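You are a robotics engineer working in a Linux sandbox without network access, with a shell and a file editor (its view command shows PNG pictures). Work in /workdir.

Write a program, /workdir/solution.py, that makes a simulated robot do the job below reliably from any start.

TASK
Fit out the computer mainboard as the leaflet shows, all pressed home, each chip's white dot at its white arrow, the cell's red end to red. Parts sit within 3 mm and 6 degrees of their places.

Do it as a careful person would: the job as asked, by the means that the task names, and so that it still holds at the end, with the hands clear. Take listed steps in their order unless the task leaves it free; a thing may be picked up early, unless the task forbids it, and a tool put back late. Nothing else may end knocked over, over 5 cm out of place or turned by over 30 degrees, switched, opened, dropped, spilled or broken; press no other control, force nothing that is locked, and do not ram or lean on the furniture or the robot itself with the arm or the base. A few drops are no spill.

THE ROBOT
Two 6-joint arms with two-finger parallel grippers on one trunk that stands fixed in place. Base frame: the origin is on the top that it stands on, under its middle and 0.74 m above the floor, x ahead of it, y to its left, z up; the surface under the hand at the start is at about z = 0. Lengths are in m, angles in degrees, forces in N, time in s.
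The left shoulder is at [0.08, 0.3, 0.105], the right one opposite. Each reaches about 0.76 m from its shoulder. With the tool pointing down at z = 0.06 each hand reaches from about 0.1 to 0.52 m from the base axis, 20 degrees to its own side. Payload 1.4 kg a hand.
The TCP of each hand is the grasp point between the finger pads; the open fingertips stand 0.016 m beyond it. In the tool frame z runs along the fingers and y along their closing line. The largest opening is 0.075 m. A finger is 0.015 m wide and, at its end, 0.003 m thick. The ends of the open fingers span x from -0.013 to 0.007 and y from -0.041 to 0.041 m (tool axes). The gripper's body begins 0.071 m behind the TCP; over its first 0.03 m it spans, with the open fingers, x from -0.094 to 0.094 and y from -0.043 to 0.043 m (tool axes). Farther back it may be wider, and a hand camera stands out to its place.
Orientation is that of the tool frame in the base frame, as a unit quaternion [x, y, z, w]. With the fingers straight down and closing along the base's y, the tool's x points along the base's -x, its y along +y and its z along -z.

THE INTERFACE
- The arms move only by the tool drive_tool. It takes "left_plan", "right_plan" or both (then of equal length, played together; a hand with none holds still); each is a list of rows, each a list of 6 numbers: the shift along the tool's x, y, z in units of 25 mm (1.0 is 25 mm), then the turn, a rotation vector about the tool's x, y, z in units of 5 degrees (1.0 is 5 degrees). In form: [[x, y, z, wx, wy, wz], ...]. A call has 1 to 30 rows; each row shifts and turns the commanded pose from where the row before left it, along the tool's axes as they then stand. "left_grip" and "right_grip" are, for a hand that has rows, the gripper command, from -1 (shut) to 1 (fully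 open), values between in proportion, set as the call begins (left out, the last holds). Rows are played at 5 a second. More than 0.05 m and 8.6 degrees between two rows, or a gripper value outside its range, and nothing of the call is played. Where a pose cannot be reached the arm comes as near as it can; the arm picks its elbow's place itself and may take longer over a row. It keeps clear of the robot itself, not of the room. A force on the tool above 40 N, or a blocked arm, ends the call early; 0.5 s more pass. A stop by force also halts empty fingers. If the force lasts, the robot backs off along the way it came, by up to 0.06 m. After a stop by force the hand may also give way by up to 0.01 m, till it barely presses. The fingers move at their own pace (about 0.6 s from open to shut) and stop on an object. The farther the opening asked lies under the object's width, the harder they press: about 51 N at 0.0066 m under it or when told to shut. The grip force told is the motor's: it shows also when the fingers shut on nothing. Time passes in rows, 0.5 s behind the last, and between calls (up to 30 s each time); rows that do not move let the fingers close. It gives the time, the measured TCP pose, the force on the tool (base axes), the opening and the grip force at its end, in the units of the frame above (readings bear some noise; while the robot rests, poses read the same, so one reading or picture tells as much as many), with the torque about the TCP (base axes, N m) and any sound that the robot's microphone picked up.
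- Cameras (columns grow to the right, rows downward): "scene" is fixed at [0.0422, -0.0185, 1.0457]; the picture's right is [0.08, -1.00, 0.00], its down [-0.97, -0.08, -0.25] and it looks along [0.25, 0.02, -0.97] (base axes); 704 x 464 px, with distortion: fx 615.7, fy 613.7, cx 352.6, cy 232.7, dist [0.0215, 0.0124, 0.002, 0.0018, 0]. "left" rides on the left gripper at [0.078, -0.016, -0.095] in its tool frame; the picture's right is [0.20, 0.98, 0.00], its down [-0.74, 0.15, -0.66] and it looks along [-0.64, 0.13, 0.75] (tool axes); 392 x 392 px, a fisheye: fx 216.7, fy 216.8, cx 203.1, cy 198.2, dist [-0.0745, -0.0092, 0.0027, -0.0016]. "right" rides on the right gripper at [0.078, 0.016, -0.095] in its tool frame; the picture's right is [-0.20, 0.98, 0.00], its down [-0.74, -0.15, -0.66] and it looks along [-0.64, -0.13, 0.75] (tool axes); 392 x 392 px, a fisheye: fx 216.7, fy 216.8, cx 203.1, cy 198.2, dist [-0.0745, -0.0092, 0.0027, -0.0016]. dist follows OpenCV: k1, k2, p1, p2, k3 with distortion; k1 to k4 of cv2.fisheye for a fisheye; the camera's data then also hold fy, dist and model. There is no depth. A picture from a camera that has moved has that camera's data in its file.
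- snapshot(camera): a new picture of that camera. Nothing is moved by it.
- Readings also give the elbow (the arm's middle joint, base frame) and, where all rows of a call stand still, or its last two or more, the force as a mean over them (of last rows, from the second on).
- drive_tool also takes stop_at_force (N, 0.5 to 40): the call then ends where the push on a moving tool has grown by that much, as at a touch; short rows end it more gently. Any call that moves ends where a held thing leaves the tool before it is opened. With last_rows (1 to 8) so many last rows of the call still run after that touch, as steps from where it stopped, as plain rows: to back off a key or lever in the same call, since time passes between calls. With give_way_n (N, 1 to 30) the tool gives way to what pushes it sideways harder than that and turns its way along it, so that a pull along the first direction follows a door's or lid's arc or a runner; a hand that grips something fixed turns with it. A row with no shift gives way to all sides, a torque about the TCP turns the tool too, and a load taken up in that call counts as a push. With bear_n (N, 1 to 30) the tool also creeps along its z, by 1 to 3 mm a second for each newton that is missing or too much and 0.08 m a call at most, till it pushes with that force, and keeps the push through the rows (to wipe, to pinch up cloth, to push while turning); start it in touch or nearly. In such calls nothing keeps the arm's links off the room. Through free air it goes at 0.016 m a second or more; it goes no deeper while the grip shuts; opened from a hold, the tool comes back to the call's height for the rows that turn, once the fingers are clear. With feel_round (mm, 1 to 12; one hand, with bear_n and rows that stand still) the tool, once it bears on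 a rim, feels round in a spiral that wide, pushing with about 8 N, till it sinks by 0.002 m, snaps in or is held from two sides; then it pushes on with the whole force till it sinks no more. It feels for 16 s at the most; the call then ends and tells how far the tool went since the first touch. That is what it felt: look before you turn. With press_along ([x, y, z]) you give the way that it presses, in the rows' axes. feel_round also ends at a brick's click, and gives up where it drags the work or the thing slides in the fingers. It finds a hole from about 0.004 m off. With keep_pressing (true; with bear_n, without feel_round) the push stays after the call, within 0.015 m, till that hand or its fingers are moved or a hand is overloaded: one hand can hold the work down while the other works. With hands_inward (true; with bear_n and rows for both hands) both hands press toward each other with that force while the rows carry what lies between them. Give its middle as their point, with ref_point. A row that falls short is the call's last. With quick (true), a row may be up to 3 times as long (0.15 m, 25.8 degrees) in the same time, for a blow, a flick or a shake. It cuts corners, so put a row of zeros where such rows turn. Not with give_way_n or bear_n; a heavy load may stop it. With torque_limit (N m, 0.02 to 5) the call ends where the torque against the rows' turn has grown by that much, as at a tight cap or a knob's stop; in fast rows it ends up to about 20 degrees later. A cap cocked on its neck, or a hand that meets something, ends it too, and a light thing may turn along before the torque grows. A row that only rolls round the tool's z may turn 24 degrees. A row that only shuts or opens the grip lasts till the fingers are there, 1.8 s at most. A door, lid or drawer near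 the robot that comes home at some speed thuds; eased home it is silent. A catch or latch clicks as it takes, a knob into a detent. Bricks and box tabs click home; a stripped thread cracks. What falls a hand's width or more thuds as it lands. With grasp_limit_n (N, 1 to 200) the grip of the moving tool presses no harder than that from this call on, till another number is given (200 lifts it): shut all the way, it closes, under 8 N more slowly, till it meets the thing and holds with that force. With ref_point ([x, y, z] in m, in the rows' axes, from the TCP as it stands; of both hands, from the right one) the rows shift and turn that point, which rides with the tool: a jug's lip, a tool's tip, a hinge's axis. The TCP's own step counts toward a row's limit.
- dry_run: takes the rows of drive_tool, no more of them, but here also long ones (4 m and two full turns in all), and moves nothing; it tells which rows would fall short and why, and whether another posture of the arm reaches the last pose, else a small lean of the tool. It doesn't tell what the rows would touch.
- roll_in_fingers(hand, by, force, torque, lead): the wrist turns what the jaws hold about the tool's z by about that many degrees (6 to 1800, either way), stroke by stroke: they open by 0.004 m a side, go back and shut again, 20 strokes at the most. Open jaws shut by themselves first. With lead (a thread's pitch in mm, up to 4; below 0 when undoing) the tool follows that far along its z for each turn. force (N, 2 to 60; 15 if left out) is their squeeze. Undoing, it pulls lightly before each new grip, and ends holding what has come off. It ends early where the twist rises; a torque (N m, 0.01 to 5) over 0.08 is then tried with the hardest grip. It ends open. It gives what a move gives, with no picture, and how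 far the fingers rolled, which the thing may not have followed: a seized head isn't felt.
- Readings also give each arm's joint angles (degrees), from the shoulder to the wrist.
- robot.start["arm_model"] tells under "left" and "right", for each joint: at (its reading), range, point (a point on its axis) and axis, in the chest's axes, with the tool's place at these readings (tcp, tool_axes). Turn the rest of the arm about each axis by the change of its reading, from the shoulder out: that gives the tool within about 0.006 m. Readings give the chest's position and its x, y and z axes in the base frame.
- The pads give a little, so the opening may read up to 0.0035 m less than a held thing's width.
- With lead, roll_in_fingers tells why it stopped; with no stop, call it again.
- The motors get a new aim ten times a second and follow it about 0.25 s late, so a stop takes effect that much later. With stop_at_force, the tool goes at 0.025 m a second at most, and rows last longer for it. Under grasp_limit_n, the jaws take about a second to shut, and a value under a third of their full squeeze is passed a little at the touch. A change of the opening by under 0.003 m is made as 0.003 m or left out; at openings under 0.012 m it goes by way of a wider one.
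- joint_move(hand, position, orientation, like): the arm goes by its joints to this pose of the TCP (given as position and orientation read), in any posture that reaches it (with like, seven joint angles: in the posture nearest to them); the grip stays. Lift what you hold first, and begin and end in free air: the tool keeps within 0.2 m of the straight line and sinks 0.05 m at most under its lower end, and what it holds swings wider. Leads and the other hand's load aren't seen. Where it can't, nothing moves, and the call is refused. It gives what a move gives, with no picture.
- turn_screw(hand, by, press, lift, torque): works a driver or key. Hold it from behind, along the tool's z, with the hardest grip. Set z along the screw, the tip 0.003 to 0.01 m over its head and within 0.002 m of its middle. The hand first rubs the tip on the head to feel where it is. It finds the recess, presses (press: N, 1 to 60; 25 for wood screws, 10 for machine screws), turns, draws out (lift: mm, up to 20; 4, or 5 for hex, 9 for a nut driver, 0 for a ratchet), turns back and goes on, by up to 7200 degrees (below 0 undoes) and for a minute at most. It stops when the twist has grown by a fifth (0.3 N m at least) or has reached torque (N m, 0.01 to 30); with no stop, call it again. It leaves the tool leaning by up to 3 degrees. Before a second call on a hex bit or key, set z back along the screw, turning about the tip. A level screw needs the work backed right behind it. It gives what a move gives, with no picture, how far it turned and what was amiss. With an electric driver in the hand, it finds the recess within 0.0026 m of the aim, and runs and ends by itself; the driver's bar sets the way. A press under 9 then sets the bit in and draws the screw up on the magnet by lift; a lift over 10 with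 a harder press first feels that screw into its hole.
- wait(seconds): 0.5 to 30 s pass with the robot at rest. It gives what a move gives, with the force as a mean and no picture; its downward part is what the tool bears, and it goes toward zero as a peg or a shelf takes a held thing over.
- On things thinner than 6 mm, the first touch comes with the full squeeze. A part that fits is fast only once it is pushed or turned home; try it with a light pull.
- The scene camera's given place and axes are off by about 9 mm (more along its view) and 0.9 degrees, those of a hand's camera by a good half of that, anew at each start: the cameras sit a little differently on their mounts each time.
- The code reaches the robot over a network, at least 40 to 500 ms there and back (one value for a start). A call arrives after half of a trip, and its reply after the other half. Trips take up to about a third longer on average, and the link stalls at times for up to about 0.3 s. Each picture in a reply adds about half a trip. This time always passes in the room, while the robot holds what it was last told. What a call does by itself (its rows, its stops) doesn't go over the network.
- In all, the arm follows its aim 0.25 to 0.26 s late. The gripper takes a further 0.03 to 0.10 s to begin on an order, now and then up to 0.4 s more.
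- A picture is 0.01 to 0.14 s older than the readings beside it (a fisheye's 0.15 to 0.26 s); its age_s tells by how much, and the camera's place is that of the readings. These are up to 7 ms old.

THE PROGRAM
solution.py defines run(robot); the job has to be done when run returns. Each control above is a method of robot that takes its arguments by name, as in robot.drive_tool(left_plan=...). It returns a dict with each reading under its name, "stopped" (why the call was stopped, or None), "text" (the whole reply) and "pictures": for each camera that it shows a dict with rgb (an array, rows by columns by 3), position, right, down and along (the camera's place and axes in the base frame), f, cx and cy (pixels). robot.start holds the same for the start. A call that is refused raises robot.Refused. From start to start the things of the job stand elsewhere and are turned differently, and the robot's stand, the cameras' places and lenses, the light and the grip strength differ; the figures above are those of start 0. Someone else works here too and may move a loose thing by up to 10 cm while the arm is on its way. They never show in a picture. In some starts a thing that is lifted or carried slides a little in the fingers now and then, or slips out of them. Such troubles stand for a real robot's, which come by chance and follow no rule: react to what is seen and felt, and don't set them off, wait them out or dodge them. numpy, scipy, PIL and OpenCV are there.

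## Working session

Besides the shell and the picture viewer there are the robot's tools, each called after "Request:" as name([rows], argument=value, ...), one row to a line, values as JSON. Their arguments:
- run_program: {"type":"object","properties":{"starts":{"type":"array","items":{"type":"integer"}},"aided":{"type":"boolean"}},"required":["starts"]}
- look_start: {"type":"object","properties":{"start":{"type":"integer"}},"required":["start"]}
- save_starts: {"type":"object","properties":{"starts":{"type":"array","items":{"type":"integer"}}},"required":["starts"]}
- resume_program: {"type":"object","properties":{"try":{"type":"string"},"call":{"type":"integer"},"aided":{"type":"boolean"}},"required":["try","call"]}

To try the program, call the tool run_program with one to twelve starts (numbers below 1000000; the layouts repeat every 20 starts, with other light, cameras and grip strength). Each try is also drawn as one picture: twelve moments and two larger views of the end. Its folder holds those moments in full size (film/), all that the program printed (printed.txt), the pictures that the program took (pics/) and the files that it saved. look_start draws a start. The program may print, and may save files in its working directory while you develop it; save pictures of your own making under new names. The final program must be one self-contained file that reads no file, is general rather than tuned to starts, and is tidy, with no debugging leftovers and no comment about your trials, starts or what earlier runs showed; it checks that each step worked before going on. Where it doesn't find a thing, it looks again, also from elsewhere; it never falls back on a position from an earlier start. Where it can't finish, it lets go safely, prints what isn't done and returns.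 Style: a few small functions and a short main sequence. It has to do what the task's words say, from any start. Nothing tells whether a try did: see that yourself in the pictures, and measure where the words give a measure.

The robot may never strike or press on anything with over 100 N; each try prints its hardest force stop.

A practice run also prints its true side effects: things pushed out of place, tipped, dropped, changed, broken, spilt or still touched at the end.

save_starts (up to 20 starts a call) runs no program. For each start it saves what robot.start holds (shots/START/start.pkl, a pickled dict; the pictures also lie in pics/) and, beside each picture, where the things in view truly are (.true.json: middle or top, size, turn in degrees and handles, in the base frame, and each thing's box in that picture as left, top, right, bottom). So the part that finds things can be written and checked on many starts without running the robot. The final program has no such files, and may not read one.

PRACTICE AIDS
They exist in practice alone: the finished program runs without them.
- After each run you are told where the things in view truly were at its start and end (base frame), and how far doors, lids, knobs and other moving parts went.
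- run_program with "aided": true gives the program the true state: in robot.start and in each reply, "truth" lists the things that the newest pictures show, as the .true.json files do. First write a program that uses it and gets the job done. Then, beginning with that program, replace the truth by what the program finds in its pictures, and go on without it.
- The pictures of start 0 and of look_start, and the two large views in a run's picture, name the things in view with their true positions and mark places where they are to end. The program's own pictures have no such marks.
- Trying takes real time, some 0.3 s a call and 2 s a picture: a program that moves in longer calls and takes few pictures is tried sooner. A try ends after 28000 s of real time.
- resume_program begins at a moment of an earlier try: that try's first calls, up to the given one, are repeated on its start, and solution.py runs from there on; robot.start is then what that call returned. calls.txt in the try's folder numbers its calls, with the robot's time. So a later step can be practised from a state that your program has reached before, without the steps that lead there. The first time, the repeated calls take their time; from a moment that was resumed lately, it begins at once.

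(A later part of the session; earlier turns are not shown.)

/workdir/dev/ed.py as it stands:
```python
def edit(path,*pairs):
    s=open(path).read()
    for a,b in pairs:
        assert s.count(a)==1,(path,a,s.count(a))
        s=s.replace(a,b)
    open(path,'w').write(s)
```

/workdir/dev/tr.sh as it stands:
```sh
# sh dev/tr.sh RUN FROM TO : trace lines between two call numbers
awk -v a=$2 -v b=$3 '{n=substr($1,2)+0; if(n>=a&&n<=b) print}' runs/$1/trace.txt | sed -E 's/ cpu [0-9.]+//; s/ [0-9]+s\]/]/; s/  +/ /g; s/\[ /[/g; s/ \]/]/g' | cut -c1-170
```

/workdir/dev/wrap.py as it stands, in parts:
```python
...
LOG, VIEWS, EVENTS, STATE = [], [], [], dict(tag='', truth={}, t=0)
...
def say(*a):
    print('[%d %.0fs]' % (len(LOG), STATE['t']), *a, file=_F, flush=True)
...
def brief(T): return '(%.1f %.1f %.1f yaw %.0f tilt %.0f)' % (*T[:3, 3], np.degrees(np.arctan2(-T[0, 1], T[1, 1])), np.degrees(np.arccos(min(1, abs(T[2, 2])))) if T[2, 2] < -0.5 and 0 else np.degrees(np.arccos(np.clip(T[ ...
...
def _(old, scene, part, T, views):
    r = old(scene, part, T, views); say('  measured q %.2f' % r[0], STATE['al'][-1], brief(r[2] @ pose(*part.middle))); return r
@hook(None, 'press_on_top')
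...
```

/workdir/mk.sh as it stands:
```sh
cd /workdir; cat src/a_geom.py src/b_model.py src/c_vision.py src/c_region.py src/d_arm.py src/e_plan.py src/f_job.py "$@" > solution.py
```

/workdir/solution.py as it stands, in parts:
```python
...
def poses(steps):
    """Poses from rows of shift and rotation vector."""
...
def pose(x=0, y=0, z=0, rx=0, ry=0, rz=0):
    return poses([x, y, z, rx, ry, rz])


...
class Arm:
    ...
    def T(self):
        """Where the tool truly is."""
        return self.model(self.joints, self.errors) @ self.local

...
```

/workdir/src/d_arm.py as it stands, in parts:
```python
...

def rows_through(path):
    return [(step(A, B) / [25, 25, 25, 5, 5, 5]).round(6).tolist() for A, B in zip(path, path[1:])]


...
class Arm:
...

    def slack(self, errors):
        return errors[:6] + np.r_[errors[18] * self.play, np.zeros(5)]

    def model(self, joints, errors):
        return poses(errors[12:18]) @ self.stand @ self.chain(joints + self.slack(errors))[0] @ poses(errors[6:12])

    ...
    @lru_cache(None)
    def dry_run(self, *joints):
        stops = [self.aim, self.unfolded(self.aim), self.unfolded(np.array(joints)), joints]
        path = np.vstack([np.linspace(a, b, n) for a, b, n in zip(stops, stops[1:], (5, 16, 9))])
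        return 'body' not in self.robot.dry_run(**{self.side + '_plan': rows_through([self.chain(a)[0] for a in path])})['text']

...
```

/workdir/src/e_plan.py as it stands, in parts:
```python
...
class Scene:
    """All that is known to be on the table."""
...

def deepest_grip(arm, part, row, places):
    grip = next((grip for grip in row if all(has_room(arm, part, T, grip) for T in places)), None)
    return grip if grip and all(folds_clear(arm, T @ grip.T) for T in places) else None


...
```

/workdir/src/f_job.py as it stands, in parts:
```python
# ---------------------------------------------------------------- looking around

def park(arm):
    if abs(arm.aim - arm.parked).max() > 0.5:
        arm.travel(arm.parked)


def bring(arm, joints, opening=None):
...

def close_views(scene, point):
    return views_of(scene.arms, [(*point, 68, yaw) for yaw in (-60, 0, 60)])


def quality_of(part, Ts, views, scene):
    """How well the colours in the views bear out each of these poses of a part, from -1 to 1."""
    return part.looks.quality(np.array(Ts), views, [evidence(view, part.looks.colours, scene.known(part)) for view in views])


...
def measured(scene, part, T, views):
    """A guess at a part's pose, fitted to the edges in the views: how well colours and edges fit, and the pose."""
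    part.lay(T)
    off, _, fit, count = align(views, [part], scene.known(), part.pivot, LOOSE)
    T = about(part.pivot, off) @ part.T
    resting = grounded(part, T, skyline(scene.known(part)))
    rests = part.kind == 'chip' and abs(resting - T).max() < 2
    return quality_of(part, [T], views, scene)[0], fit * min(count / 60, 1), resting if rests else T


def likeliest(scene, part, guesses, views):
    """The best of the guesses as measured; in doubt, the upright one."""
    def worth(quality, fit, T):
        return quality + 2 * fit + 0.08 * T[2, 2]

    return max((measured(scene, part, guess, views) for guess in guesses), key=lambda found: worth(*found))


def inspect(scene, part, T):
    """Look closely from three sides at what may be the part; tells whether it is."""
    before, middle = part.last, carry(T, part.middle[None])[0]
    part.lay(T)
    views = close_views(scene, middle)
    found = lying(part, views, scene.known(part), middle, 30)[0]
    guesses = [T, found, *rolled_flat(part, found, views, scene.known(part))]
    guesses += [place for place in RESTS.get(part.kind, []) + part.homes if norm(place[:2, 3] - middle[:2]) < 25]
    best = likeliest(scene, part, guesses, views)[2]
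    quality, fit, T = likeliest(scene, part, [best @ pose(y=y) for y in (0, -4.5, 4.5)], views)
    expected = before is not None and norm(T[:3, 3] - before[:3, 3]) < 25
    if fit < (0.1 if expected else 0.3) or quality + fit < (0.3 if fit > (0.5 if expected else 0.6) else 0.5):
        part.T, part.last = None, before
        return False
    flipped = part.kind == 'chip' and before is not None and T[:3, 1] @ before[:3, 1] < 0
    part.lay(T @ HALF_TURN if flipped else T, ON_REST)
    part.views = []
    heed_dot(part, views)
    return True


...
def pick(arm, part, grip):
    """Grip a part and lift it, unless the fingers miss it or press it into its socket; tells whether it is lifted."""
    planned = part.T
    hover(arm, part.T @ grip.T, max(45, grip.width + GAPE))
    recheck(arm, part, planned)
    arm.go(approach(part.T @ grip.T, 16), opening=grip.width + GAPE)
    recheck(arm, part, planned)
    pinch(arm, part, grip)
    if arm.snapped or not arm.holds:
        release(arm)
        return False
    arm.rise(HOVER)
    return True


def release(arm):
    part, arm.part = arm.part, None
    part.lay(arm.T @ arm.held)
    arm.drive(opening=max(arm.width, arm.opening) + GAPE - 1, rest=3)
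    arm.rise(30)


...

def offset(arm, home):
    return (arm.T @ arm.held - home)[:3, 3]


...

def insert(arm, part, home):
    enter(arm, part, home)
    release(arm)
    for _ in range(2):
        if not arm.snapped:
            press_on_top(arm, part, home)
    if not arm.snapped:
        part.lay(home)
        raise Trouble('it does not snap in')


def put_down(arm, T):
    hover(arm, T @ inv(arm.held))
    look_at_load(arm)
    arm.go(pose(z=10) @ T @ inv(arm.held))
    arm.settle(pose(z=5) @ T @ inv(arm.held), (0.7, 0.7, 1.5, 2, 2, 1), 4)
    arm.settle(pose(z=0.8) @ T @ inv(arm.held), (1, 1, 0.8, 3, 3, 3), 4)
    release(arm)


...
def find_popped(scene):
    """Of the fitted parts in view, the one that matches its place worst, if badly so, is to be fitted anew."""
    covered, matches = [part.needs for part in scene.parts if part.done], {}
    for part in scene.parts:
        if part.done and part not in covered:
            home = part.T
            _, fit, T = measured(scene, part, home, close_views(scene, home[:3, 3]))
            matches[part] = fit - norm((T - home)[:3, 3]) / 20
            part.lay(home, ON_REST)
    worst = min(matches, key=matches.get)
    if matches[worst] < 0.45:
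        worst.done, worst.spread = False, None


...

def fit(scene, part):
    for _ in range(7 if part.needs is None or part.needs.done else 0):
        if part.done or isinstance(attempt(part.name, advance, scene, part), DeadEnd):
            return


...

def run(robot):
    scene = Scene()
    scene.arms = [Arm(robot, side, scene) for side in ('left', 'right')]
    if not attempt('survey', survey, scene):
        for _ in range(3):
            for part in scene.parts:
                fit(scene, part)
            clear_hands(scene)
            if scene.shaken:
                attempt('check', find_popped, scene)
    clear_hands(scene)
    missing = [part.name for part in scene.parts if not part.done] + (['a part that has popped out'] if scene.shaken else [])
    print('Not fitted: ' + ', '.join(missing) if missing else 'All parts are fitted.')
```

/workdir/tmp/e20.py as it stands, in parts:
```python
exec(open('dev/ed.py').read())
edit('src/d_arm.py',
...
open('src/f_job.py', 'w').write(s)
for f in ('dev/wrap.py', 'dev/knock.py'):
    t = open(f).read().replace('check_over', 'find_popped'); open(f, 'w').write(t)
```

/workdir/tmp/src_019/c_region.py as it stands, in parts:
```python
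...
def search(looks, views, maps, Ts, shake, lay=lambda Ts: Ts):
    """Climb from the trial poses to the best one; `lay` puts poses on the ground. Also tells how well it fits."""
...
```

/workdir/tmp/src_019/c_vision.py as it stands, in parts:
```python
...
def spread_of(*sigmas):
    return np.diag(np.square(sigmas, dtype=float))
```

```bash
cd /workdir && sh dev/tr.sh 020_start150 578 652 | cut -c1-170 | head -70
```

```text
[587] PLAN heat sink right from (-168.2 -228.6 3.3 yaw -171 tilt 179) to (-120.2 -82.3 37.7 yaw 179 tilt 114) w 19 slant 28/38 yaw 89 tip -6.8
[587] travel bare z 76 93 60 lift 0
[589] look 81 r [-171. -221. 58.] corr [0.6 0.7 -0.6 0.2 0. -0.1] fit 0.62 
[589] recheck [-0.76 5.22 0.01 -0.04 -0.14 -0.28] ['0.42/85', '0.64/102'] q [0.34]
[589] picked o 44.8
[590] TROUBLE it lies otherwise than it seemed
[590] ===== heat sink
[591] travel bare z 70 91 80 lift 0
[593] look 82 r [-160. -225. 80.] corr [-0.7 0.4 0.1 0.3 0. 0.2] fit 0.76 
[593] travel bare z 80 89 80 lift 0
[595] look 83 r [-162. -216. 80.] corr [-0.2 0.4 0.2 -0.2 -0.2 -0.2] fit 0.75 
[596] travel bare z 79 94 80 lift 0
[598] look 84 r [-173. -213. 80.] corr [-0.1 0.3 -0.1 0.1 -0.1 0.2] fit 0.58 
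[598] lying heat sink (-167.1 -226.4 13.4 yaw -172 tilt 135) q 0.58
[598] measured q 0.50 0.62/352 (-169.1 -224.2 12.9 yaw -171 tilt 179)
[598] measured q 0.55 0.50/205 (-165.2 -228.2 13.9 yaw -172 tilt 127)
[598] measured q 0.29 0.74/958 (-169.0 -224.1 7.8 yaw -171 tilt 0)
[598] measured q 0.68 0.54/148 (-169.7 -225.1 9.7 yaw -172 tilt 90)
[598] measured q 0.60 0.61/341 (-168.4 -228.3 12.7 yaw -171 tilt 179)
[598] measured q 0.62 0.72/148 (-168.6 -224.3 8.4 yaw -171 tilt 91)
[598] measured q 0.61 0.71/149 (-168.6 -224.2 8.2 yaw -171 tilt 91)
[598] measured q 0.63 0.71/149 (-168.6 -224.1 8.1 yaw -171 tilt 91)
[598] measured q 0.56 0.49/118 (-168.0 -228.2 8.2 yaw -171 tilt 91)
[598] inspect True 0.49/118 (-168.6 -224.1 8.1 yaw -171 tilt 91)
[600] PLAN heat sink right from (-159.7 -222.8 8.0 yaw -171 tilt 91) to (-129.8 -62.6 23.6 yaw -8 tilt 90) w 57 slant 1/2 yaw 172 tip -13.9
[600] travel bare z 79 93 56 lift 0
[602] look 85 r [-174. -224. 56.] corr [-0.3 -0.1 0. 0.3 0. -0.1] fit 0.80 
[602] recheck [-0.02 -0.06 -0. 0. 0. -0.15] ['0.78/55', '0.78/55'] q [0.51]
[604] look 86 r [-174. -225. 37.] corr [0.2 -0.3 0.1 -0.1 0.1 -0.2] fit 0.73 
[604] recheck [-0.02 -0.08 -0. 0. 0. -0.11] ['0.65/52', '0.51/50'] q [0.39]
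[605] settle n=1 [-0.18 -0.21 0.15 0.03 -0.14 0.1]
[606] settle n=1 [0.09 -0.38 0.32 -0.23 0.18 0.13]
[609] TROUBLE missed
[609] picked o 65.7
[609] travel bare z 50 119 119 lift 0
[611] look 87 r [-153. -216. 117.] corr [-0.3 0.2 0. -0. -0.2 0.1] fit 0.69 
[611] lying heat sink (-180.7 -229.6 21.5 yaw -175 tilt 86) q 0.55
[612] travel bare z 116 116 89 lift 0
[614] look 88 r [-171. -232. 89.] corr [-0.2 -0.4 -0.2 0.2 -0.1 0.1] fit 0.76 
[614] travel bare z 89 102 89 lift 0
[616] look 89 r [-173. -222. 90.] corr [-0.1 0.2 0.3 -0.2 -0.1 -0.1] fit 0.74 
[617] travel bare z 90 105 89 lift 0
[619] look 90 r [-186. -220. 90.] corr [-0.4 -0. -0.1 0. -0.1 0.1] fit 0.69 
[619] lying heat sink (-170.2 -225.5 9.2 yaw -174 tilt 179) q 0.67
[619] measured q 0.31 0.43/117 (-180.9 -229.0 17.9 yaw -174 tilt 85)
[619] measured q 0.60 0.64/360 (-171.9 -226.9 12.4 yaw -176 tilt 178)
[619] measured q 0.32 0.86/950 (-172.4 -222.4 7.7 yaw -176 tilt 0)
[619] measured q 0.70 0.50/153 (-172.9 -222.9 9.1 yaw -177 tilt 90)
[619] measured q 0.60 0.64/359 (-172.0 -227.0 12.5 yaw -176 tilt 179)
[619] measured q 0.61 0.52/89 (-174.1 -223.3 8.9 yaw -169 tilt 90)
[619] measured q 0.30 0.87/955 (-172.4 -222.4 7.6 yaw -176 tilt 0)
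[619] measured q 0.31 0.87/956 (-172.4 -222.3 7.6 yaw -176 tilt 1)
[619] measured q 0.30 0.86/948 (-172.3 -222.4 7.6 yaw -176 tilt 0)
[619] inspect True 0.86/948 (-172.4 -222.3 7.6 yaw -176 tilt 1)
[619] PLAN heat sink left from (-172.3 -222.3 16.6 yaw -176 tilt 1) to (48.0 30.0 51.0 yaw 180 tilt 0) w 19 slant 20/20 yaw -90 tip -9.8
[619] travel bare z 90 119 119 lift 0
[620] travel bare z 112 123 57 lift 2
[622] look 91 l [-170. -215. 58.] corr [0.4 0.7 -0.4 0.2 -0.2 0.1] fit 0.78 
[622] recheck [0. -0.72 0.01 -0. 0. 0.01] ['0.90/397', '0.17/70'] q [0.66]
[624] look 92 l [-173. -218. 41.] corr [-0.3 -0.1 -0.1 0.1 0.1 -0.1] fit 0.76 
[624] recheck [0.04 -0.59 0. -0. -0. 0.06] ['0.90/389', '0.26/60'] q [0.65]
[627] settle n=3 [-1.04 -1.26 0.02 0.03 0.17 -0.35]
[631] settle n=4 [-0.23 -0.18 0.2 -0.06 -0.15 0.17]
[633] picked o 17.9
[633] travel load z 54 133 93 lift 6
[636] look 93 l [46. 31. 74.] corr [0.1 0.6 -0.2 -0. 0.1 0.2] fit 0.69 
[636] in hand [-0.56 0.33 -0.62 0.03 -0.03 0.2] ['0.79/307', '0.84/309', '0.84/306'] o 17.9
[637] settle n=1 [-0.1 0.79 1.45 0.07 -0.15 0.11]
[638] look 94 l [47. 34. 67.] corr [-0.2 -0.5 0.1 0. 0.1 -0.2] fit 0.71 
[638] in hand [-0.16 -0.03 -0.19 -0.01 0.1 0.] ['0.84/285', '0.84/283', '0.84/282'] o 17.9
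```

View /workdir/runs/020_start142/film.png

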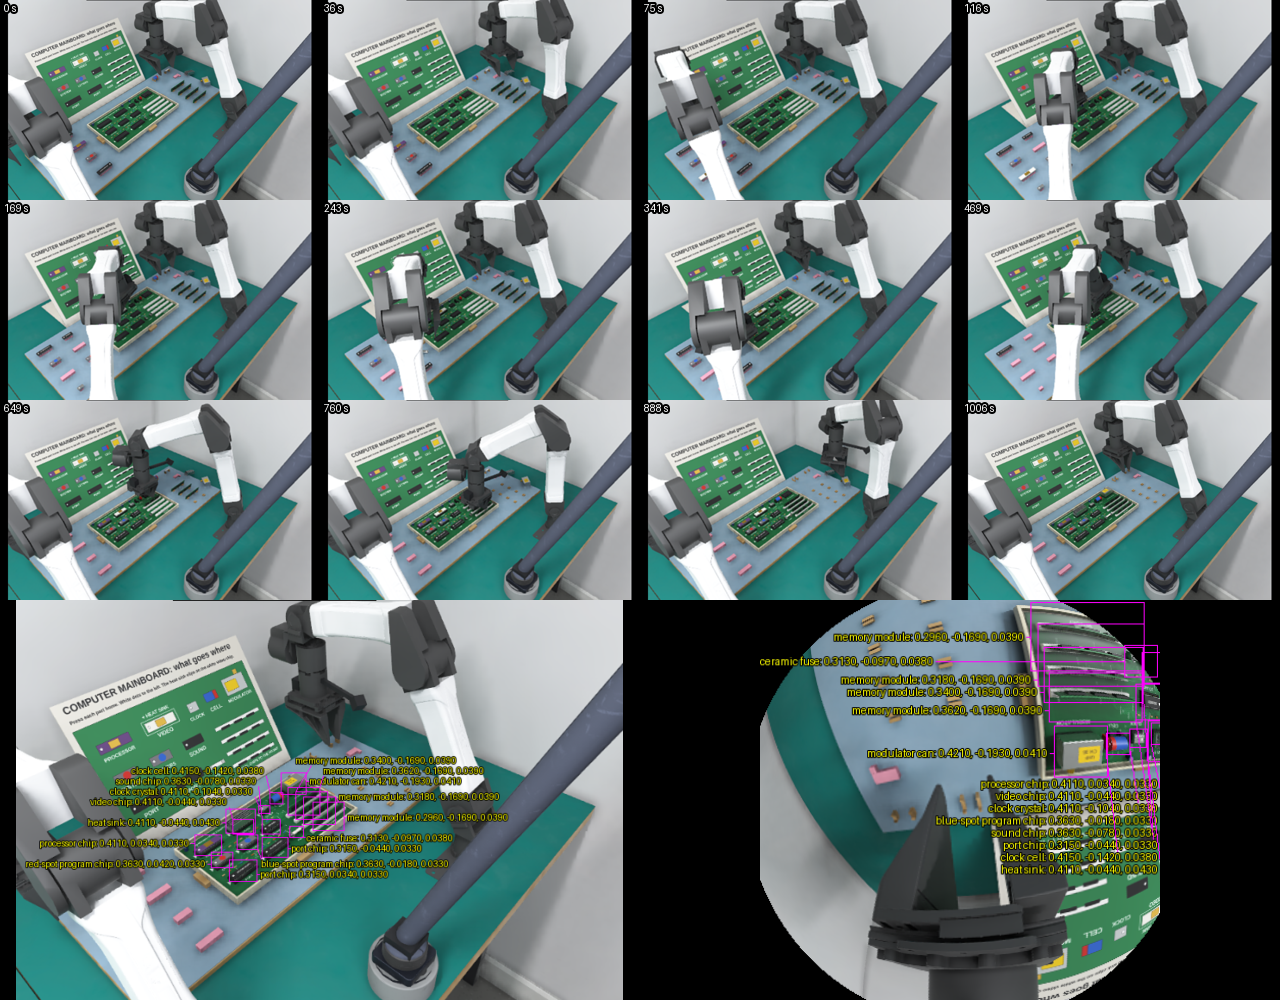

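```bash
cd /workdir && cat > tmp/t70.py <<'EOF'
import glob, re, sys
for f in sorted(glob.glob('runs/01[4-9]_*/trace.txt') + glob.glob('runs/02*/trace.txt')):
    L = open(f).read().split('\n'); cur = None; ms = []; seq = []
    for l in L:
        if '=====' in l: cur = l.split('===== ')[1]
        if cur != 'heat sink': continue
        m = re.search(r'measured q (\S+) (\S+)/(\d+) \((\S+) (\S+) (\S+) yaw (\S+) tilt (\d+)', l)
        if m: ms.append((float(m[1]), float(m[2]), int(m[3]), int(m[8])))
        elif ' inspect ' in l:
            best = {}
            for q, fit, n, t in ms[:-3]:
                k = 'U' if t < 50 else 'S' if t < 130 else 'D'
                w = q + 2 * fit * min(n / 60, 1)
                if k not in best or w > best[k][0]: best[k] = (w, q, fit, n)
            t = re.search(r'tilt (\d+)', l)
            seq.append('[' + ' '.join('%s %.2f/%.2f/%d' % (k, *best[k][1:]) for k in 'USD' if k in best) + ' ->' + (t[1] if t else 'no') + ']'); ms = []
        elif 'TROUBLE' in l: seq.append(l.split('TROUBLE ')[1][:14])
        elif 'PLAN' in l: seq.append('P%s>%s' % tuple(re.findall(r'tilt (\d+)', l)[:2]))
    if any(s[0] not in '[P' for s in seq): print(f.split('/')[1], ' '.join(seq)[:420])
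EOF
python tmp/t70.py | head -40
```

```text
014_start20 [ ->15] P15>0 [ ->1] P1>0 top press top press it does not sn [U 0.45/0.92/1025 ->2] P2>0
014_start25 [ ->97] P97>24 the fingers mi [ ->97] P97>24 it no longer l [ ->97] P97>90 [ ->90] P90>12 [ ->0] P0>0
014_start27 [ ->87] P87>90 [ ->no] [ ->no] [ ->no] [ ->no] [ ->no] [ ->no] [ ->no] [ ->no] [ ->no] [ ->no] [ ->no] [ ->no] [ ->no] [ ->no] [S -0.12/0.40/2 ->no] [ ->no] [ ->no] it is nowhere  [ ->91] P91>12 [ ->1] P1>0
014_start32 [ ->16] P16>0 it no longer l [ ->171] P171>114 the fingers mi [ ->172] P172>114 [ ->101] P101>90 [ ->91] P91>12 [ ->2] P2>0
014_start33 [ ->0] P0>0 top press top press it does not sn [U 0.40/0.97/988 ->4] P4>0
015_start42 [U 0.51/0.93/1157 S 0.33/0.73/130 D 0.15/0.61/132 ->14] P14>0 top press top press it does not sn [U 0.36/0.95/944 S 0.31/0.68/121 D 0.18/0.84/349 ->4] P4>0
015_start45 [U -0.79/0.06/71 S 0.47/0.39/70 D 0.63/0.11/43 ->92] no way to take no way to take
015_start52 [U 0.65/0.92/915 S 0.38/0.65/151 D 0.22/0.70/298 ->18] P18>0 it no longer l [U 0.60/0.94/961 S 0.52/0.73/168 D 0.31/0.73/308 ->18] P18>0
018_start85 [U -0.97/0.05/29 S 0.00/0.10/1 D -0.74/0.02/7 ->no] the right arm  the right arm  the right arm  [U -0.65/0.21/297 S 0.79/0.82/246 D 0.27/0.73/163 ->89] P89>12 the right arm  P89>12 the right arm  P89>12 the right arm  P89>12 the right arm  P89>12 the right arm  P89>12 the right arm  P89>12 the right arm  P89>12 the right arm  P89>12 the right arm  P89>12 the right arm  P89>12 the right arm 
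018_start87 [U -0.63/0.15/147 S 0.79/0.92/216 D 0.39/0.50/270 ->91] no plan (170.6 [U -0.77/0.17/140 S 0.00/0.39/4 D -0.42/0.07/4 ->no] [U -0.56/0.12/129 S 0.63/0.93/219 D 0.44/0.48/190 ->91] P91>90 [U -0.53/0.24/350 S 0.58/0.55/109 D 0.21/0.33/68 ->93] P93>24 [U 0.57/0.85/1138 S 0.32/0.36/87 D 0.13/0.30/81 ->0] P0>0
018_start92 [U 0.65/0.80/849 S 0.38/0.35/79 D 0.23/0.57/314 ->17] P17>0 it no longer l [U 0.62/0.84/832 S 0.35/0.48/154 D 0.26/0.53/317 ->17] P17>0
020_start150 [U 0.25/0.63/909 S 0.68/0.47/140 D 0.58/0.62/343 ->179] P179>114 it lies otherw [U 0.29/0.74/958 S 0.62/0.72/148 D 0.60/0.61/341 ->91] P91>90 missed [U 0.32/0.86/950 S 0.70/0.50/153 D 0.60/0.64/360 ->1] P1>0
```

```bash
cd /workdir && cat > tmp/t71.py <<'EOF'
import glob, re, sys
n_all = 0
for f in sorted(glob.glob('runs/01[5-9]_*/trace.txt') + glob.glob('runs/02*/trace.txt')):
    L = open(f).read().split('\n'); cur = None; ms = []
    for l in L:
        if '=====' in l: cur = l.split('===== ')[1]; ms = []
        m = re.search(r'measured q (\S+) (\S+)/(\d+) \((\S+) (\S+) (\S+) yaw (\S+) tilt (\d+)', l)
        if m: ms.append((float(m[1]), float(m[2]), int(m[3]), int(m[8]), int(m[7]), float(m[4]), float(m[5])))
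        elif ' inspect ' in l:
            import math
            if len(ms) > 3 and 'True' in l:
                n_all += 1
                w0 = lambda m: m[0] + 2 * m[1] * min(m[2] / 60, 1) + 0.08 * math.cos(math.radians(m[3]))
                w1 = lambda m: w0(m) + m[1] * m[2] / 1500
                for part in (ms[:-3], ms[-3:]):
                    a, b = max(part, key=w0), max(part, key=w1)
                    if abs(a[3] - b[3]) > 8 or abs(a[4] - b[4]) > 5 or abs(a[5] - b[5]) + abs(a[6] - b[6]) > 2: print(f.split('/')[1], cur, a, '->', b)
            ms = []
print(n_all)
EOF
python tmp/t71.py | head -40
```

```text
015_start42 heat sink (0.57, 0.91, 1052, 14, -3, 31.6, -388.4) -> (0.51, 0.93, 1117, 14, -3, 31.8, -384.2)
018_start83 heat sink (0.61, 0.74, 1102, 4, 165, -99.7, -352.4) -> (0.61, 0.74, 1105, 5, -15, -99.5, -352.5)
020_start150 heat sink (0.58, 0.62, 343, 179, -171, -168.2, -228.4) -> (0.25, 0.63, 909, 6, -171, -172.9, -225.0)
020_start150 heat sink (0.62, 0.72, 148, 91, -171, -168.6, -224.3) -> (0.29, 0.74, 958, 0, -171, -169.0, -224.1)
233
```

```bash
cd /workdir && cat src/c_vision.py src/c_region.py
```

```text
# ---------------------------------------------------------------- pictures

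HUES = np.array([[0.333, 0.707, -0.408], [0.333, 0, 0.816], [0.333, -0.707, -0.408]])


class View:
    """A hand camera's picture, taken from the pose T past the hand's own parts."""

    def __init__(self, picture, T=None, hand=()):
        self.rgb, self.T, self.hand, self.fit = picture['rgb'].astype(np.float32), T, hand, 0
        self.focal, self.centre = np.array([picture['f'], picture['fy']]), np.array([picture['cx'], picture['cy']])
        self.bend, self.tint = np.r_[picture['dist'][3::-1], 1], np.zeros(3)

    def pixels(self, local):
        """Where points, given in the camera's axes, show in the picture."""
        off_axis = np.hypot(local[..., 0], local[..., 1]) + 1e-9
        angle = np.minimum(np.arctan2(off_axis, local[..., 2]), 1.4)
        return local[..., :2] * (angle * np.polyval(self.bend, angle ** 2) / off_axis)[..., None] * self.focal + self.centre

    def project(self, points):
        return self.pixels(carry(inv(self.T), points))

    def rays(self, pixels):
        flat = (pixels - self.centre) / self.focal
        radius, angles = norm(flat, axis=-1, keepdims=True) + 1e-9, np.linspace(0, 1.4, 500)
        angle = np.interp(radius, angles * np.polyval(self.bend, angles ** 2), angles)
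        return np.concatenate([flat * np.sin(angle) / radius, np.cos(angle)], -1) @ self.T[:3, :3].T

    def shows(self, pixels):
        return ((norm((pixels - self.centre) / self.focal, axis=-1) < 0.93)
                & (pixels > 6).all(-1) & (pixels < np.array(self.rgb.shape[1::-1]) - 7).all(-1))


def sample(image, pixels, how=cv2.INTER_LINEAR):
    return cv2.remap(image, pixels.astype(np.float32), None, how)


def repainted(part, view):
    """A shiny part with its bare metal in the colours that it mirrors in the view."""
    points, owners, solids = carry(part.T, part.looks.points), part.looks.owners, [copy(solid) for solid in part.solids]
    rays = points - view.T[:3, 3]
    distances = norm(rays, axis=1)
    shown = cast([part] + view.hand, view.T[:3, 3], rays / distances[:, None])[0] > distances - 0.3
    seen = (sample(view.rgb, view.project(points)[None])[0] + 12) / np.exp(view.tint @ inv(HUES)) - 12
    up = part.looks.normals @ part.T[2, :3] > 0.6
    for k, solid in enumerate(solids):
        for name, on in ('colour', up), ('side_colour', ~up):
            if solid.mirror and np.sum(on & shown & (owners == k)) > 4:
                setattr(solid, name, tuple(np.median(seen[on & shown & (owners == k)], 0).tolist()))
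    return Thing(solids, part.T)


def outline(view, targets, scene):
    """The targets' edge points that should show in the view: places, pixels, normals and colour steps."""
    as_seen = {target: repainted(target, view) for target in targets if target.shiny}
    targets, scene = ([as_seen.get(thing, thing) for thing in things] for things in (targets, scene))
    points = np.vstack([carry(t.T, t.samples[:, :3]) for t in targets])
    along = np.vstack([t.samples[:, 3:] @ t.T[:3, :3].T for t in targets])
    own = np.vstack([t.colours for t in targets])
    pixels = view.project(points)
    tangent = view.project(points + 0.1 * along) - pixels
    keep = view.shows(pixels) & (norm(tangent, axis=1) > 0.04)
    points, own, pixels, tangent = points[keep], own[keep], pixels[keep], tangent[keep]
    normal = tangent[:, ::-1] * [-1, 1] / norm(tangent, axis=1, keepdims=True)
    beside = pixels[:, None] + normal[:, None] * np.array([-1.6, -0.25, 0.25, 1.6])[:, None]
    depth, colour = cast(scene + view.hand, view.T[:3, 3], view.rays(beside).reshape(-1, 3))
    depth, colour = depth.reshape(-1, 4) - norm(points - view.T[:3, 3], axis=1)[:, None], colour.reshape(-1, 4, 3)
    change = colour[:, 2] - colour[:, 1]
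    contrast = norm(change, axis=1)
    mine = ((colour[:, 1:3] == own[:, None]).all(2) & (abs(depth[:, 1:3]) < 3)).any(1) & (depth[:, 1:3].min(1) > -3)
    keep = mine & (contrast > 35) & (norm(colour[:, [0, 3]] - colour[:, [1, 2]], axis=2).max(1) < 0.3 * contrast)
    return points[keep], pixels[keep], normal[keep], change[keep]


def agreement(gradient, change, penalty):
    """How much of a colour gradient goes the way of the expected colour step."""
    along = (gradient * change).sum(-1) / norm(change, axis=-1)
    return along - penalty * np.sqrt(np.maximum((gradient ** 2).sum(-1) - along ** 2, 0))


def measure(view, pixels, normal, change, reach):
    """How far along its normal each edge really lies, and how clearly it shows."""
    offsets = np.arange(-reach - 2.5, reach + 2.6, 0.5)
    line = pixels[:, None] + normal[:, None] * offsets[:, None]
    profile = np.mean([sample(view.rgb, line + k * normal[:, None, ::-1] * [1, -1], cv2.INTER_CUBIC) for k in (-1, 0, 1)], 0)
    taps = np.arange(-4, 5)[None] * 0.5
    kernel = taps * np.exp(-taps ** 2)
    kernel /= (kernel * taps).sum()
    offsets, change = offsets[4:-4], change[:, None]
    clear = agreement(cv2.filter2D(profile, -1, kernel)[:, 4:-4], change, 0.7)
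    steep = agreement(cv2.filter2D(np.maximum(profile / 255, 0) ** 2.2, -1, kernel)[:, 4:-4], change, 0)
    peak = (steep[:, 1:-1] >= steep[:, :-2]) & (steep[:, 1:-1] > steep[:, 2:])
    worth = np.minimum(clear, 0.15 * norm(change, axis=2) + 0.2 * clear) * np.exp(-0.5 * (offsets / reach) ** 2)
    worth = np.where(peak, worth[:, 1:-1], -1)
    i, j = np.arange(len(worth)), worth.argmax(1) + 1
    a, b, c = steep[i, j - 1], steep[i, j], steep[i, j + 1]
    return offsets[j] + 0.25 * (a - c) / np.minimum(a - 2 * b + c, -1e-9), np.where(worth.max(1) > 0, clear[i, j], 0)


def evolve(score, trials, spread, rounds):
    """The best of the trial steps after some rounds of crossing and shaking the best ones."""
    rng = np.random.default_rng(0)
    for k in range(rounds):
        best = trials[np.argsort(-score(trials, k))[:40]]
        a, b, c = (best[rng.integers(0, n, 700)] for n in (10, 40, 40))
        trials = np.vstack([best, a + 0.5 * (b - c) + rng.multivariate_normal(np.zeros(6), spread, 700) * 0.1 * 0.8 ** k])
    return best[0]


def rough_step(views, targets, scene, pivot, spread):
    """The step about the pivot, within the spread, that lays the targets' outline on the pictures' edges."""
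    rng = np.random.default_rng(0)
    outlines = [outline(view, targets, scene) for view in views]
    blurs = (5, 4, 3, 2.5, 2, 1.5, 1.2)

    def score(trials, k):
        total = -0.02 * (trials @ inv(spread) * trials).sum(1)
        for view, (points, _, normal, change) in zip(views, outlines):
            i = rng.permutation(len(points))[:300]
            if len(i):
                pixels = view.pixels(carry(inv(view.T) @ pivot @ poses(trials) @ inv(pivot), points[i]))
                soft = cv2.GaussianBlur(view.rgb, (0, 0), blurs[k])
                gradient = (sample(soft, pixels + normal[i]) - sample(soft, pixels - normal[i])) * blurs[k] / 2
                total += np.clip(agreement(gradient, change[i], 0.5), 0, 12).mean(1)
        return total

    return evolve(score, rng.multivariate_normal(np.zeros(6), spread, 3000), spread, len(blurs))


def align(views, targets, scene, pivot, spread, rough=False):
    """Fit the targets to the edges in the views, by one step about the pivot with the given covariance.

    Gives the step, its remaining covariance, and the share and number of the edge points that then fit;
    in the share, a point counts by how much it tells about the pose.
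    """
    before = [t.T for t in targets]
    total = rough_step(views, targets, scene, pivot, spread) if rough else np.zeros(6)
    left, share, count = spread, 0, 0
    for reach in (4, 3, 2, 2):
        moved = pivot @ poses(total)
        for target, T in zip(targets, before):
            target.T = moved @ inv(pivot) @ T
        rows = []
        for view in views:
            points, pixels, normal, change = outline(view, targets, scene)
            if len(points):
                shifted = view.project(carry(pivot @ poses(total + 0.01 * np.eye(6)) @ inv(moved), points))
                rows.append(np.c_[((shifted - pixels) * normal).sum(2).T / 0.01,
                                  np.transpose(measure(view, pixels, normal, change, reach))])
        if not rows:
            break
        slopes, off, clear = np.vstack(rows)[:, :6], *np.vstack(rows)[:, 6:].T
        more = np.zeros(6)
        for width in reach * np.array([1, 0.5, 0.3, 0.2]):
            weight = np.clip(clear / 12, 0, 1) ** 2 / (1 + ((off - slopes @ more) / width) ** 2) ** 2
            left = inv(slopes.T @ (slopes * weight[:, None]) + inv(spread))
            more = left @ (slopes.T @ (weight * off) - inv(spread) @ total)
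        fits = (abs(off - slopes @ more) < 0.7) & (clear > 3)
        tells = (slopes @ inv(slopes.T @ slopes + np.eye(6) / 9) * slopes).sum(1)
        total, share, count = total + more, tells @ fits / tells.sum(), fits.sum()
    for target, T in zip(targets, before):
        target.T = T
    return total, left, share, count


def refit(view, thing, scene, pivot, usual, *wider):
    """A thing's pose in a view, and the fit: within the usual spread, unless one within a wider spread fits far better.

    Each wider spread comes with the least fit that it needs, and with the factor by which it has to be better.
    """
    off, _, fit, count = align([view], [thing], scene + [thing], pivot, usual)
    for spread, least, lead in wider:
        far_off, _, far_fit, far_count = align([view], [thing], scene + [thing], pivot, spread, True)
        if far_fit > least and far_fit * far_count > lead * (fit * count + 3.5):
            off, fit, count = far_off, far_fit, far_count
    return about(pivot, off) @ thing.T, fit


def spread_of(*sigmas):
    return np.diag(np.square(sigmas, dtype=float))


# ---------------------------------------------------------------- finding things by their colours

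WAYS = Rotation.random(300, 0).apply([0, 0, 1])
FACES = poses([(0, 0, 0, *turn, 0) for turn in ((0, 0), (0, 90), (0, -90), (90, 0), (-90, 0), (0, 180))])
COARSE = np.dstack(np.meshgrid(*[np.arange(98) * 4 + 1.5] * 2))


def shades(rgb):
    """Brightness and two hues, on a log scale."""
    return np.log(np.add(rgb, 12.0)) @ HUES


def likeness(seen, colour):
    """How likely the shades are on a face of the colour, be it in light, shadow or glare."""
    own = shades(colour)
    strength, (a, b) = norm(own[1:]), own[1:] / norm(own[1:])
    widths = np.array([0.5 if colour in (METAL, GAPS, CAPS) else 0.35, 0.05 + 0.25 * strength, 0.045 + 0.06 * strength])
    off = (seen - own) @ np.array([[1, 0, 0], [0, a, -b], [0, b, a]]) / widths
    return (1 + (off ** 2).sum(-1) / 6) ** -4.5 / (1000 * widths.prod())


def backdrop(view, scene):
    """The colours that the known things give the picture, coarsely; not a number where that is unknown."""
    colours = cast(scene + view.hand, view.T[:3, 3], view.rays(COARSE).reshape(-1, 3))[1].reshape(98, 98, 3)
    colours[(colours == HAND).all(2) | ~view.shows(COARSE)] = np.nan
    return colours


def tint_of(view, scene):
    """The camera's colour cast, told by the mat."""
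    mat = (backdrop(view, scene) == MAT).all(2)
    return np.median(shades(sample(view.rgb, COARSE)[mat]), 0) - shades(MAT) if mat.sum() > 150 else view.tint


def evidence(view, colours, scene):
    """For each colour a map from 1 (the pixel has it, and the scene doesn't explain that) to -1."""
    seen, behind = shades(cv2.GaussianBlur(view.rgb, (0, 0), 0.7)) - view.tint, backdrop(view, scene)

    def widened(mask, by):
        return cv2.dilate(np.kron(np.uint8(mask), np.ones((4, 4), np.uint8)), np.ones((by, by))) > 0

    usual = np.zeros(seen.shape[:2])
    for colour in np.unique(behind[~np.isnan(behind[..., 0])], axis=0):
        there = widened((behind == colour).all(2), 7)
        usual[there] = np.maximum(usual[there], likeness(seen[there], tuple(colour)))
    maps = []
    for colour in colours:
        own, floor = likeness(seen, colour), 0.05 * likeness(shades(colour), colour)
        maps.append((own - usual - floor) / (own + usual + 1.5 * floor))
        if colour == GAPS:
            grooves = cv2.morphologyEx(np.float32(seen[..., 0]), cv2.MORPH_BLACKHAT, np.ones((7, 7)))
            maps[-1] = np.clip(cv2.blur(grooves, (5, 5)) / 0.05 - 1.5, -1, maps[-1])
    return np.where(widened(np.isnan(behind[..., 0]), 3), np.nan, maps)


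class Looks:
    """Coloured points on a thing's outside, and how much each of them shows in each of the WAYS."""

    def __init__(self, thing, n):
        points, normals, owners, area = thing.skin(n)
        plain = [solid.colour != VAGUE for solid in thing.solids]
        self.points, self.normals, self.owners = (a[np.take(plain, owners)] for a in (points, normals, owners))
        owners = self.owners
        self.colours = sorted({thing.solids[k].colour for k in owners})
        self.paint = np.array([self.colours.index(thing.solids[k].colour) for k in owners])
        self.mirrors = np.array([colour in (METAL, GAPS) for colour in self.colours])[self.paint]
        self.middle, alone = thing.middle, [thing.at(pose())]
        telling = np.array([2 if colour in (GOLD, YELLOW, RED, BLUE, GAPS) else 1 for colour in self.colours])[self.paint]
        self.shown = np.zeros((len(WAYS), len(owners)), np.float32)
        for shown, way in zip(self.shown, WAYS):
            rays = self.points - 3000 * way
            free = cast(alone, 3000 * way, rays / norm(rays, axis=1, keepdims=True))[0] > norm(rays, axis=1) - 0.3
            shown[:] = np.maximum(self.normals @ way, 0) * free * telling * area

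    def score(self, Ts, views, maps):
        """How far the views bear out each of the poses, and how much of the thing they could show."""
        total, area = np.zeros((2, len(Ts)))
        dull = ~self.mirrors | (Ts[:, 2, :3] @ self.normals.T > 0.6)
        for view, values in zip(views, maps):
            local = carry(np.float32(inv(view.T) @ Ts), np.float32(self.points))
            to_eye = np.einsum('ni,nij->nj', view.T[:3, 3] - Ts[:, :3, 3], Ts[:, :3, :3]) - self.middle
            x, y = np.moveaxis(np.clip(view.pixels(local) + 0.5, 0, 391).astype(int), -1, 0)
            found = values[self.paint, y, x]
            weight = self.shown[(to_eye @ WAYS.T).argmax(1)] * dull * ~np.isnan(found) * 150 ** 2 / (local ** 2).sum(2)
            total, area = total + (weight * np.nan_to_num(found)).sum(1), area + weight.sum(1)
        return total, area

    def quality(self, Ts, views, maps):
        total, area = self.score(Ts, views, maps)
        return total / (area + 30)


def grounded(thing, Ts, ground):
    """The thing's poses, each raised or lowered till it touches the ground."""
    points = carry(Ts, np.vstack([thing.looks.points[:150], thing.corners[:8], thing.corners[ConvexHull(thing.corners).vertices]]))
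    lifts = (ground(points) - points[..., 2]).max(-1)
    return poses(lifts[..., None] * np.eye(6)[2]) @ Ts


def search(looks, views, maps, Ts, shake, lay=lambda Ts: Ts):
    """Climb from the trial poses to the best one; `lay` puts poses on the ground. Also tells how well it fits."""
    rng = np.random.default_rng(0)

    def rate(Ts):
        totals = np.concatenate([looks.score(Ts[i:i + 500], views, maps)[0] for i in range(0, len(Ts), 500)])
        return totals, carry(Ts, looks.middle[None])[:, 0]

    Ts = lay(Ts)
    totals, middles = rate(Ts)
    for keep, size in ((60, 1), (50, 0.8), (40, 0.6), (25, 0.5), (15, 0.4), (10, 0.3), (6, 0.2), (3, 0.12), (1, 0.08)):
        best = np.argsort(-totals * 0.985 ** middles[:, 2])[:keep]
        steps = rng.normal(size=(20 + 200 // keep, len(best), 6)) * shake * size
        steps[0] = 0
        pivots = poses(np.c_[middles[best], np.zeros((len(best), 3))])
        Ts = lay((about(pivots, steps) @ Ts[best]).reshape(-1, 4, 4))
        totals, middles = rate(Ts)
        heirs = (totals * 0.96 ** middles[:, 2]).reshape(-1, len(best)).argmax(0) * len(best) + np.arange(len(best))
        Ts, totals, middles = Ts[heirs], totals[heirs], middles[heirs]
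    return Ts[0], looks.quality(Ts, views, maps)[0]


def lying(thing, views, scene, centre, radius):
    """The likeliest pose of a thing that lies any way up within the radius of the centre, and how well that fits."""
    rng, n, looks = np.random.default_rng(0), 6000, thing.looks
    ground, maps = skyline(scene), [evidence(view, looks.colours, scene) for view in views]
    places = np.array([(*(centre[:2] + d), 0) for d in product(np.arange(-radius, radius + 1, 3.0), repeat=2)])
    places[:, 2] = ground(places) + np.ptp(thing.corners, axis=0).min() / 2
    signs = np.zeros(len(places))
    for view, values in zip(views, maps):
        x, y = np.clip(view.project(places), 0, 391).astype(int).T
        signs += cv2.blur(np.nan_to_num(values).max(0), (7, 7))[y, x]
    odds = np.maximum(signs, 0) ** 2 * (places[:, 2] < 70) + 1e-6
    places = places[rng.choice(len(places), n, p=odds / odds.sum())]
    tilts = np.c_[np.zeros((n, 3)), rng.normal(size=(n, 2)) * rng.choice([1, 10, 22], (n, 1)), np.zeros(n)]
    Ts = (poses(np.c_[places, np.zeros((n, 2)), rng.uniform(-180, 180, n)]) @ poses(tilts)
          @ FACES[rng.choice(6, n, p=[0.4, 0.15, 0.15, 0.05, 0.05, 0.2])] @ pose(*-looks.middle))
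    return search(looks, views, maps, Ts, [3, 3, 0, 7, 7, 8], lambda Ts: grounded(thing, Ts, ground))


def rolled_flat(thing, T, views, scene):
    """A thing's likeliest poses near T, one on each of its four long faces."""
    ground, maps = skyline(scene), [evidence(view, thing.looks.colours, scene) for view in views]
    rolls = np.outer(np.degrees(np.arctan2(T[2, 0], T[2, 2])) + [0, 90, 180, 270], np.eye(6)[4])
    return [search(thing.looks, views, maps, rolled[None], [4, 4, 0, 0, 0, 4], lambda Ts: grounded(thing, Ts, ground))[0]
            for rolled in T @ about(pose(*thing.middle), rolls)]


KIT = Looks(Thing(board_shape() + bench_shape()[1:]), 2500)


def find_kit(views, centre, radius, turn=0):
    """The pose of the mat with the board on it, within the radius of the centre and about that turn, and how well it fits."""
    maps = [evidence(view, KIT.colours, [Thing(bench_shape()[:1], pose())]) for view in views]
    shifts, yaws = range(-radius, radius + 1, 20), range(-turn, turn + 1, 8)
    Ts = poses([(centre[0] + x, centre[1] + y, 0, 0, 0, yaw) for x, y, yaw in product(shifts, shifts, yaws)])
    return search(KIT, views, maps, Ts, [10, 10, 0, 0, 0, 1.5])


def dot_lead(chip, views):
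    """How much more a chip's +y end than its other end shows a light dot and a dark notch, in percent."""
    length, marks = chip.high[0, 1], {1: [], -1: []}
    for view, end in product(views, marks):
        points = carry(chip.T, np.array([(x, end * (length - y), 0) for y in (5.7, 4.9, 4.1, 2, 1.5, 1)
                                         for x in (-0.6, 0, 0.6, -3.8, -3, 3, 3.8)]))
        pixels, distance = view.project(points), norm(points[0] - view.T[:3, 3])
        if distance < 210 and view.shows(pixels).all() and cast(view.hand, view.T[:3, 3], view.rays(pixels))[0].min() > distance:
            light = 100 * shades(sample(view.rgb, pixels.reshape(6, 7, 2), cv2.INTER_CUBIC).clip(0))[..., 0]
            excess = light[:, :3].mean(1) - light[:, 3:].mean(1)
            marks[end].append(excess[:3].mean() - excess[3:].mean())
    return sum(end * sum(found) / (len(found) + 0.5) for end, found in marks.items())
```

```bash
cd /workdir && cat > tmp/e21.py <<'EOF'
exec(open('dev/ed.py').read())
edit('src/f_job.py',
 ("""# ---------------------------------------------------------------- looking around

def park(arm):
""", """# ---------------------------------------------------------------- looking around

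Match = namedtuple('Match', 'T quality fit count')  # a pose, how well colours and edges bear it out, and how many edges


def park(arm):
"""),
 ('''    """A guess at a part's pose, fitted to the edges in the views: how well colours and edges fit, and the pose."""''',
  '''    """The match that comes of fitting a guess at a part's pose to the edges in the views."""'''),
 ("    return quality_of(part, [T], views, scene)[0], fit * min(count / 60, 1), resting if rests else T\n",
  "    return Match(resting if rests else T, quality_of(part, [T], views, scene)[0], fit * min(count / 60, 1), count)\n"),
 ("""    def worth(quality, fit, T):
        return quality + 2 * fit + 0.08 * T[2, 2]

    return max((measured(scene, part, guess, views) for guess in guesses), key=lambda found: worth(*found))
""", """    return max((measured(scene, part, guess, views) for guess in guesses),
               key=lambda match: match.quality + match.fit * (2 + match.count / 1500) + 0.08 * match.T[2, 2])
"""),
 ("    best = likeliest(scene, part, guesses, views)[2]\n    quality, fit, T = likeliest(", "    best = likeliest(scene, part, guesses, views).T\n    T, quality, fit, _ = likeliest("),
 ("""            _, fit, T = measured(scene, part, home, close_views(scene, home[:3, 3]))
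            matches[part] = fit - norm((T - home)[:3, 3]) / 20
""", """            match = measured(scene, part, home, close_views(scene, home[:3, 3]))
            matches[part] = match.fit - norm((match.T - home)[:3, 3]) / 20
"""))
for f in ('dev/wrap.py', 'dev/knock.py'):
    edit(f, ("say('  measured q %.2f' % r[0], STATE['al'][-1], brief(r[2] @ pose(*part.middle)))", "say('  measured q %.2f' % r.quality, STATE['al'][-1], brief(r.T @ pose(*part.middle)))"))
EOF
python tmp/e21.py; sh mk.sh; python - <<'EOF'
import ast, re, collections
src = open('/workdir/solution.py').read(); tree = ast.parse(src)
names = collections.Counter(n.id for n in ast.walk(tree) if isinstance(n, ast.Name) and isinstance(n.ctx, ast.Load))
attrs = collections.Counter(n.attr for n in ast.walk(tree) if isinstance(n, ast.Attribute) and isinstance(n.ctx, ast.Load))
for n in ast.walk(tree):
    if isinstance(n, (ast.FunctionDef, ast.ClassDef)) and not names[n.name] and not attrs[n.name] and not n.name.startswith('__'): print('unused def', n.name)
    if isinstance(n, ast.Attribute) and isinstance(n.ctx, ast.Store) and not attrs[n.attr]: print('unused attr', n.attr)
    if isinstance(n, ast.Name) and isinstance(n.ctx, ast.Store) and not names[n.id] and n.id != '_': print('unused name', n.id)
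    if isinstance(n, (ast.Import, ast.ImportFrom)):
        for a in n.names:
            if not names[a.asname or a.name]: print('unused import', a.name)
for f in ast.walk(tree):
    if isinstance(f, ast.FunctionDef):
        used = {n.id for n in ast.walk(f) if isinstance(n, ast.Name) and isinstance(n.ctx, ast.Load)}
        for a in f.args.args:
            if a.arg not in used and a.arg != 'self': print('unused arg', f.name, a.arg)
        for n in ast.walk(f):
            if isinstance(n, ast.Name) and isinstance(n.ctx, ast.Store) and n.id not in used and n.id != '_': print('unused local', f.name, n.id)
print('no doc:', [f.name for f in ast.walk(tree) if isinstance(f, ast.FunctionDef) and not ast.get_docstring(f) and not f.name.startswith('__')])
print('longest', sorted(((f.end_lineno - f.lineno + 1, f.name) for f in ast.walk(tree) if isinstance(f, ast.FunctionDef)), reverse=True)[:8])
L = [len(l) for l in src.split('\n')]; print(len(L), 'lines; >120:', sum(l > 120 for l in L), 'max', max(L))
EOF
```

```text
unused def run
unused name shiny
unused name JITTER
unused name STAND_DOUBT
unused name STIFFNESS
unused name STRETCHED
unused name FOLDED
no doc: ['pose', 'carry', 'ring', 'disc', 'rod', 'around', 'board_shape', 'leaflet_shape', 'cell_shape', 'fuse_shape', 'modulator_shape', 'hand_at', 'sample', 'spread_of', 'rows_through', 'pose_from', 'deepest_grip', 'park', 'close_views', 'release', 'offset', 'insert', 'put_down', 'fit', 'clear_hands', 'run', 'at', 'section', 'project', 'rays', 'shows', 'score', 'widened', 'quality', 'rate', 'slack', 'model', 'base', 'foot', 'holds', 'allows', 'dry_run', 'surroundings', 'goal', 'snap', 'pivot', 'known', 'landmarks', 'over']
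longest [(34, 'align'), (27, 'travel'), (24, 'drive'), (20, 'search'), (20, 'outline'), (19, 'move'), (19, 'inspect'), (19, 'evidence')]
1595 lines; >120: 32 max 131
```

```bash
cd /workdir && cat > tmp/e22.py <<'EOF'
import re
docs = {
 'src/f_job.py': {'park(arm)': 'Bring an arm back to the posture that it began in.',
   'close_views(scene, point)': 'Pictures of a point from close by, from three sides.',
   'release(arm)': 'Open the fingers just enough and lift them off the part.',
   'offset(arm, home)': 'How far the held part is from its home, in the board\'s axes.',
   'insert(arm, part, home)': 'Set the held part in, and press it till it is heard to snap home.',
   'put_down(arm, T)': 'Lay the held part down at the pose T.',
   'fit(scene, part)': 'Keep at a part till it is home, or till trying again at once is of no use.',
   'run(robot)': None},
 'src/e_plan.py': {'deepest_grip(arm, part, row, places)': 'The deepest grip of a row for which there is room at all the places, or None.'},
 'src/d_arm.py': {'rows_through(path)': 'The rows for drive_tool that lead through a list of poses.',
   'slack(self, errors)': 'How far the joints truly stand from their readings.',
   'model(self, joints, errors)': 'The tool\'s true pose at these readings, given these errors.',
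   'dry_run(self, *joints)': 'Whether the robot finds the way to these joint angles clear of its body.'},
 'src/c_vision.py': {'spread_of(*sigmas)': 'The covariance of independent errors of these sizes.'}}
for path, items in docs.items():
    s = open(path).read()
    for sig, doc in items.items():
        if doc:
            m = re.search(r'^( *)def ' + re.escape(sig) + ':\n', s, re.M); assert m, sig
            s = s[:m.end()] + m[1] + '    """' + doc + '"""\n' + s[m.end():]
    open(path, 'w').write(s)
EOF
python tmp/e22.py; sh mk.sh; python -c "
import solution as s; sc = s.Scene(); print(len(sc.parts))"; tail -75 solution.py; cp -r src tmp/src_021; cp solution.py tmp/solution_021.py
```

```text
16
    """Take a part to the target; tells whether the fingers have met it."""
    origin, arm.snapped = part.T, False
    try:
        if not pick(arm, part, grip):
            part.setbacks += 1
            return arm.snapped
        if any(target is home for home in part.homes):
            insert(arm, part, target)
        else:
            put_down(arm, target)
        return True
    except Trouble:
        part.setbacks += 1
        back_off(arm, origin)
        raise
    finally:
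        if arm.snapped:
            part.seat()


def advance(scene, part):
    """Bring a part home, or a step nearer to it. Where no hand gets hold of what is seen, look on."""
    plans = filter(None, (plan(scene.arms, part) for _ in sightings(scene, part)))
    if not any(move(arm, part, grip, target) for arm, grip, target in plans):
        raise DeadEnd('it is not to be seen where a hand can take it')


def find_popped(scene):
    """Of the fitted parts in view, the one that matches its place worst, if badly so, is to be fitted anew."""
    covered, matches = [part.needs for part in scene.parts if part.done], {}
    for part in scene.parts:
        if part.done and part not in covered:
            home = part.T
            match = measured(scene, part, home, close_views(scene, home[:3, 3]))
            matches[part] = match.fit - norm((match.T - home)[:3, 3]) / 20
            part.lay(home, ON_REST)
    worst = min(matches, key=matches.get)
    if matches[worst] < 0.45:
        worst.done, worst.spread = False, None


def attempt(subject, action, *arguments):
    """Do the action; gives the trouble that it ran into, if any."""
    try:
        action(*arguments)
    except Trouble as trouble:
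        print(f'{subject}: {trouble}')
        return trouble


def fit(scene, part):
    """Keep at a part till it is home, or till trying again at once is of no use."""
    for _ in range(7 if part.needs is None or part.needs.done else 0):
        if part.done or isinstance(attempt(part.name, advance, scene, part), DeadEnd):
            return


def clear_hands(scene):
    for arm in scene.arms:
        attempt('parking', park, arm)


def run(robot):
    scene = Scene()
    scene.arms = [Arm(robot, side, scene) for side in ('left', 'right')]
    if not attempt('survey', survey, scene):
        for _ in range(3):
            for part in scene.parts:
                fit(scene, part)
            clear_hands(scene)
            if scene.shaken:
                attempt('check', find_popped, scene)
    clear_hands(scene)
    missing = [part.name for part in scene.parts if not part.done] + (['a part that has popped out'] if scene.shaken else [])
    print('Not fitted: ' + ', '.join(missing) if missing else 'All parts are fitted.')
```

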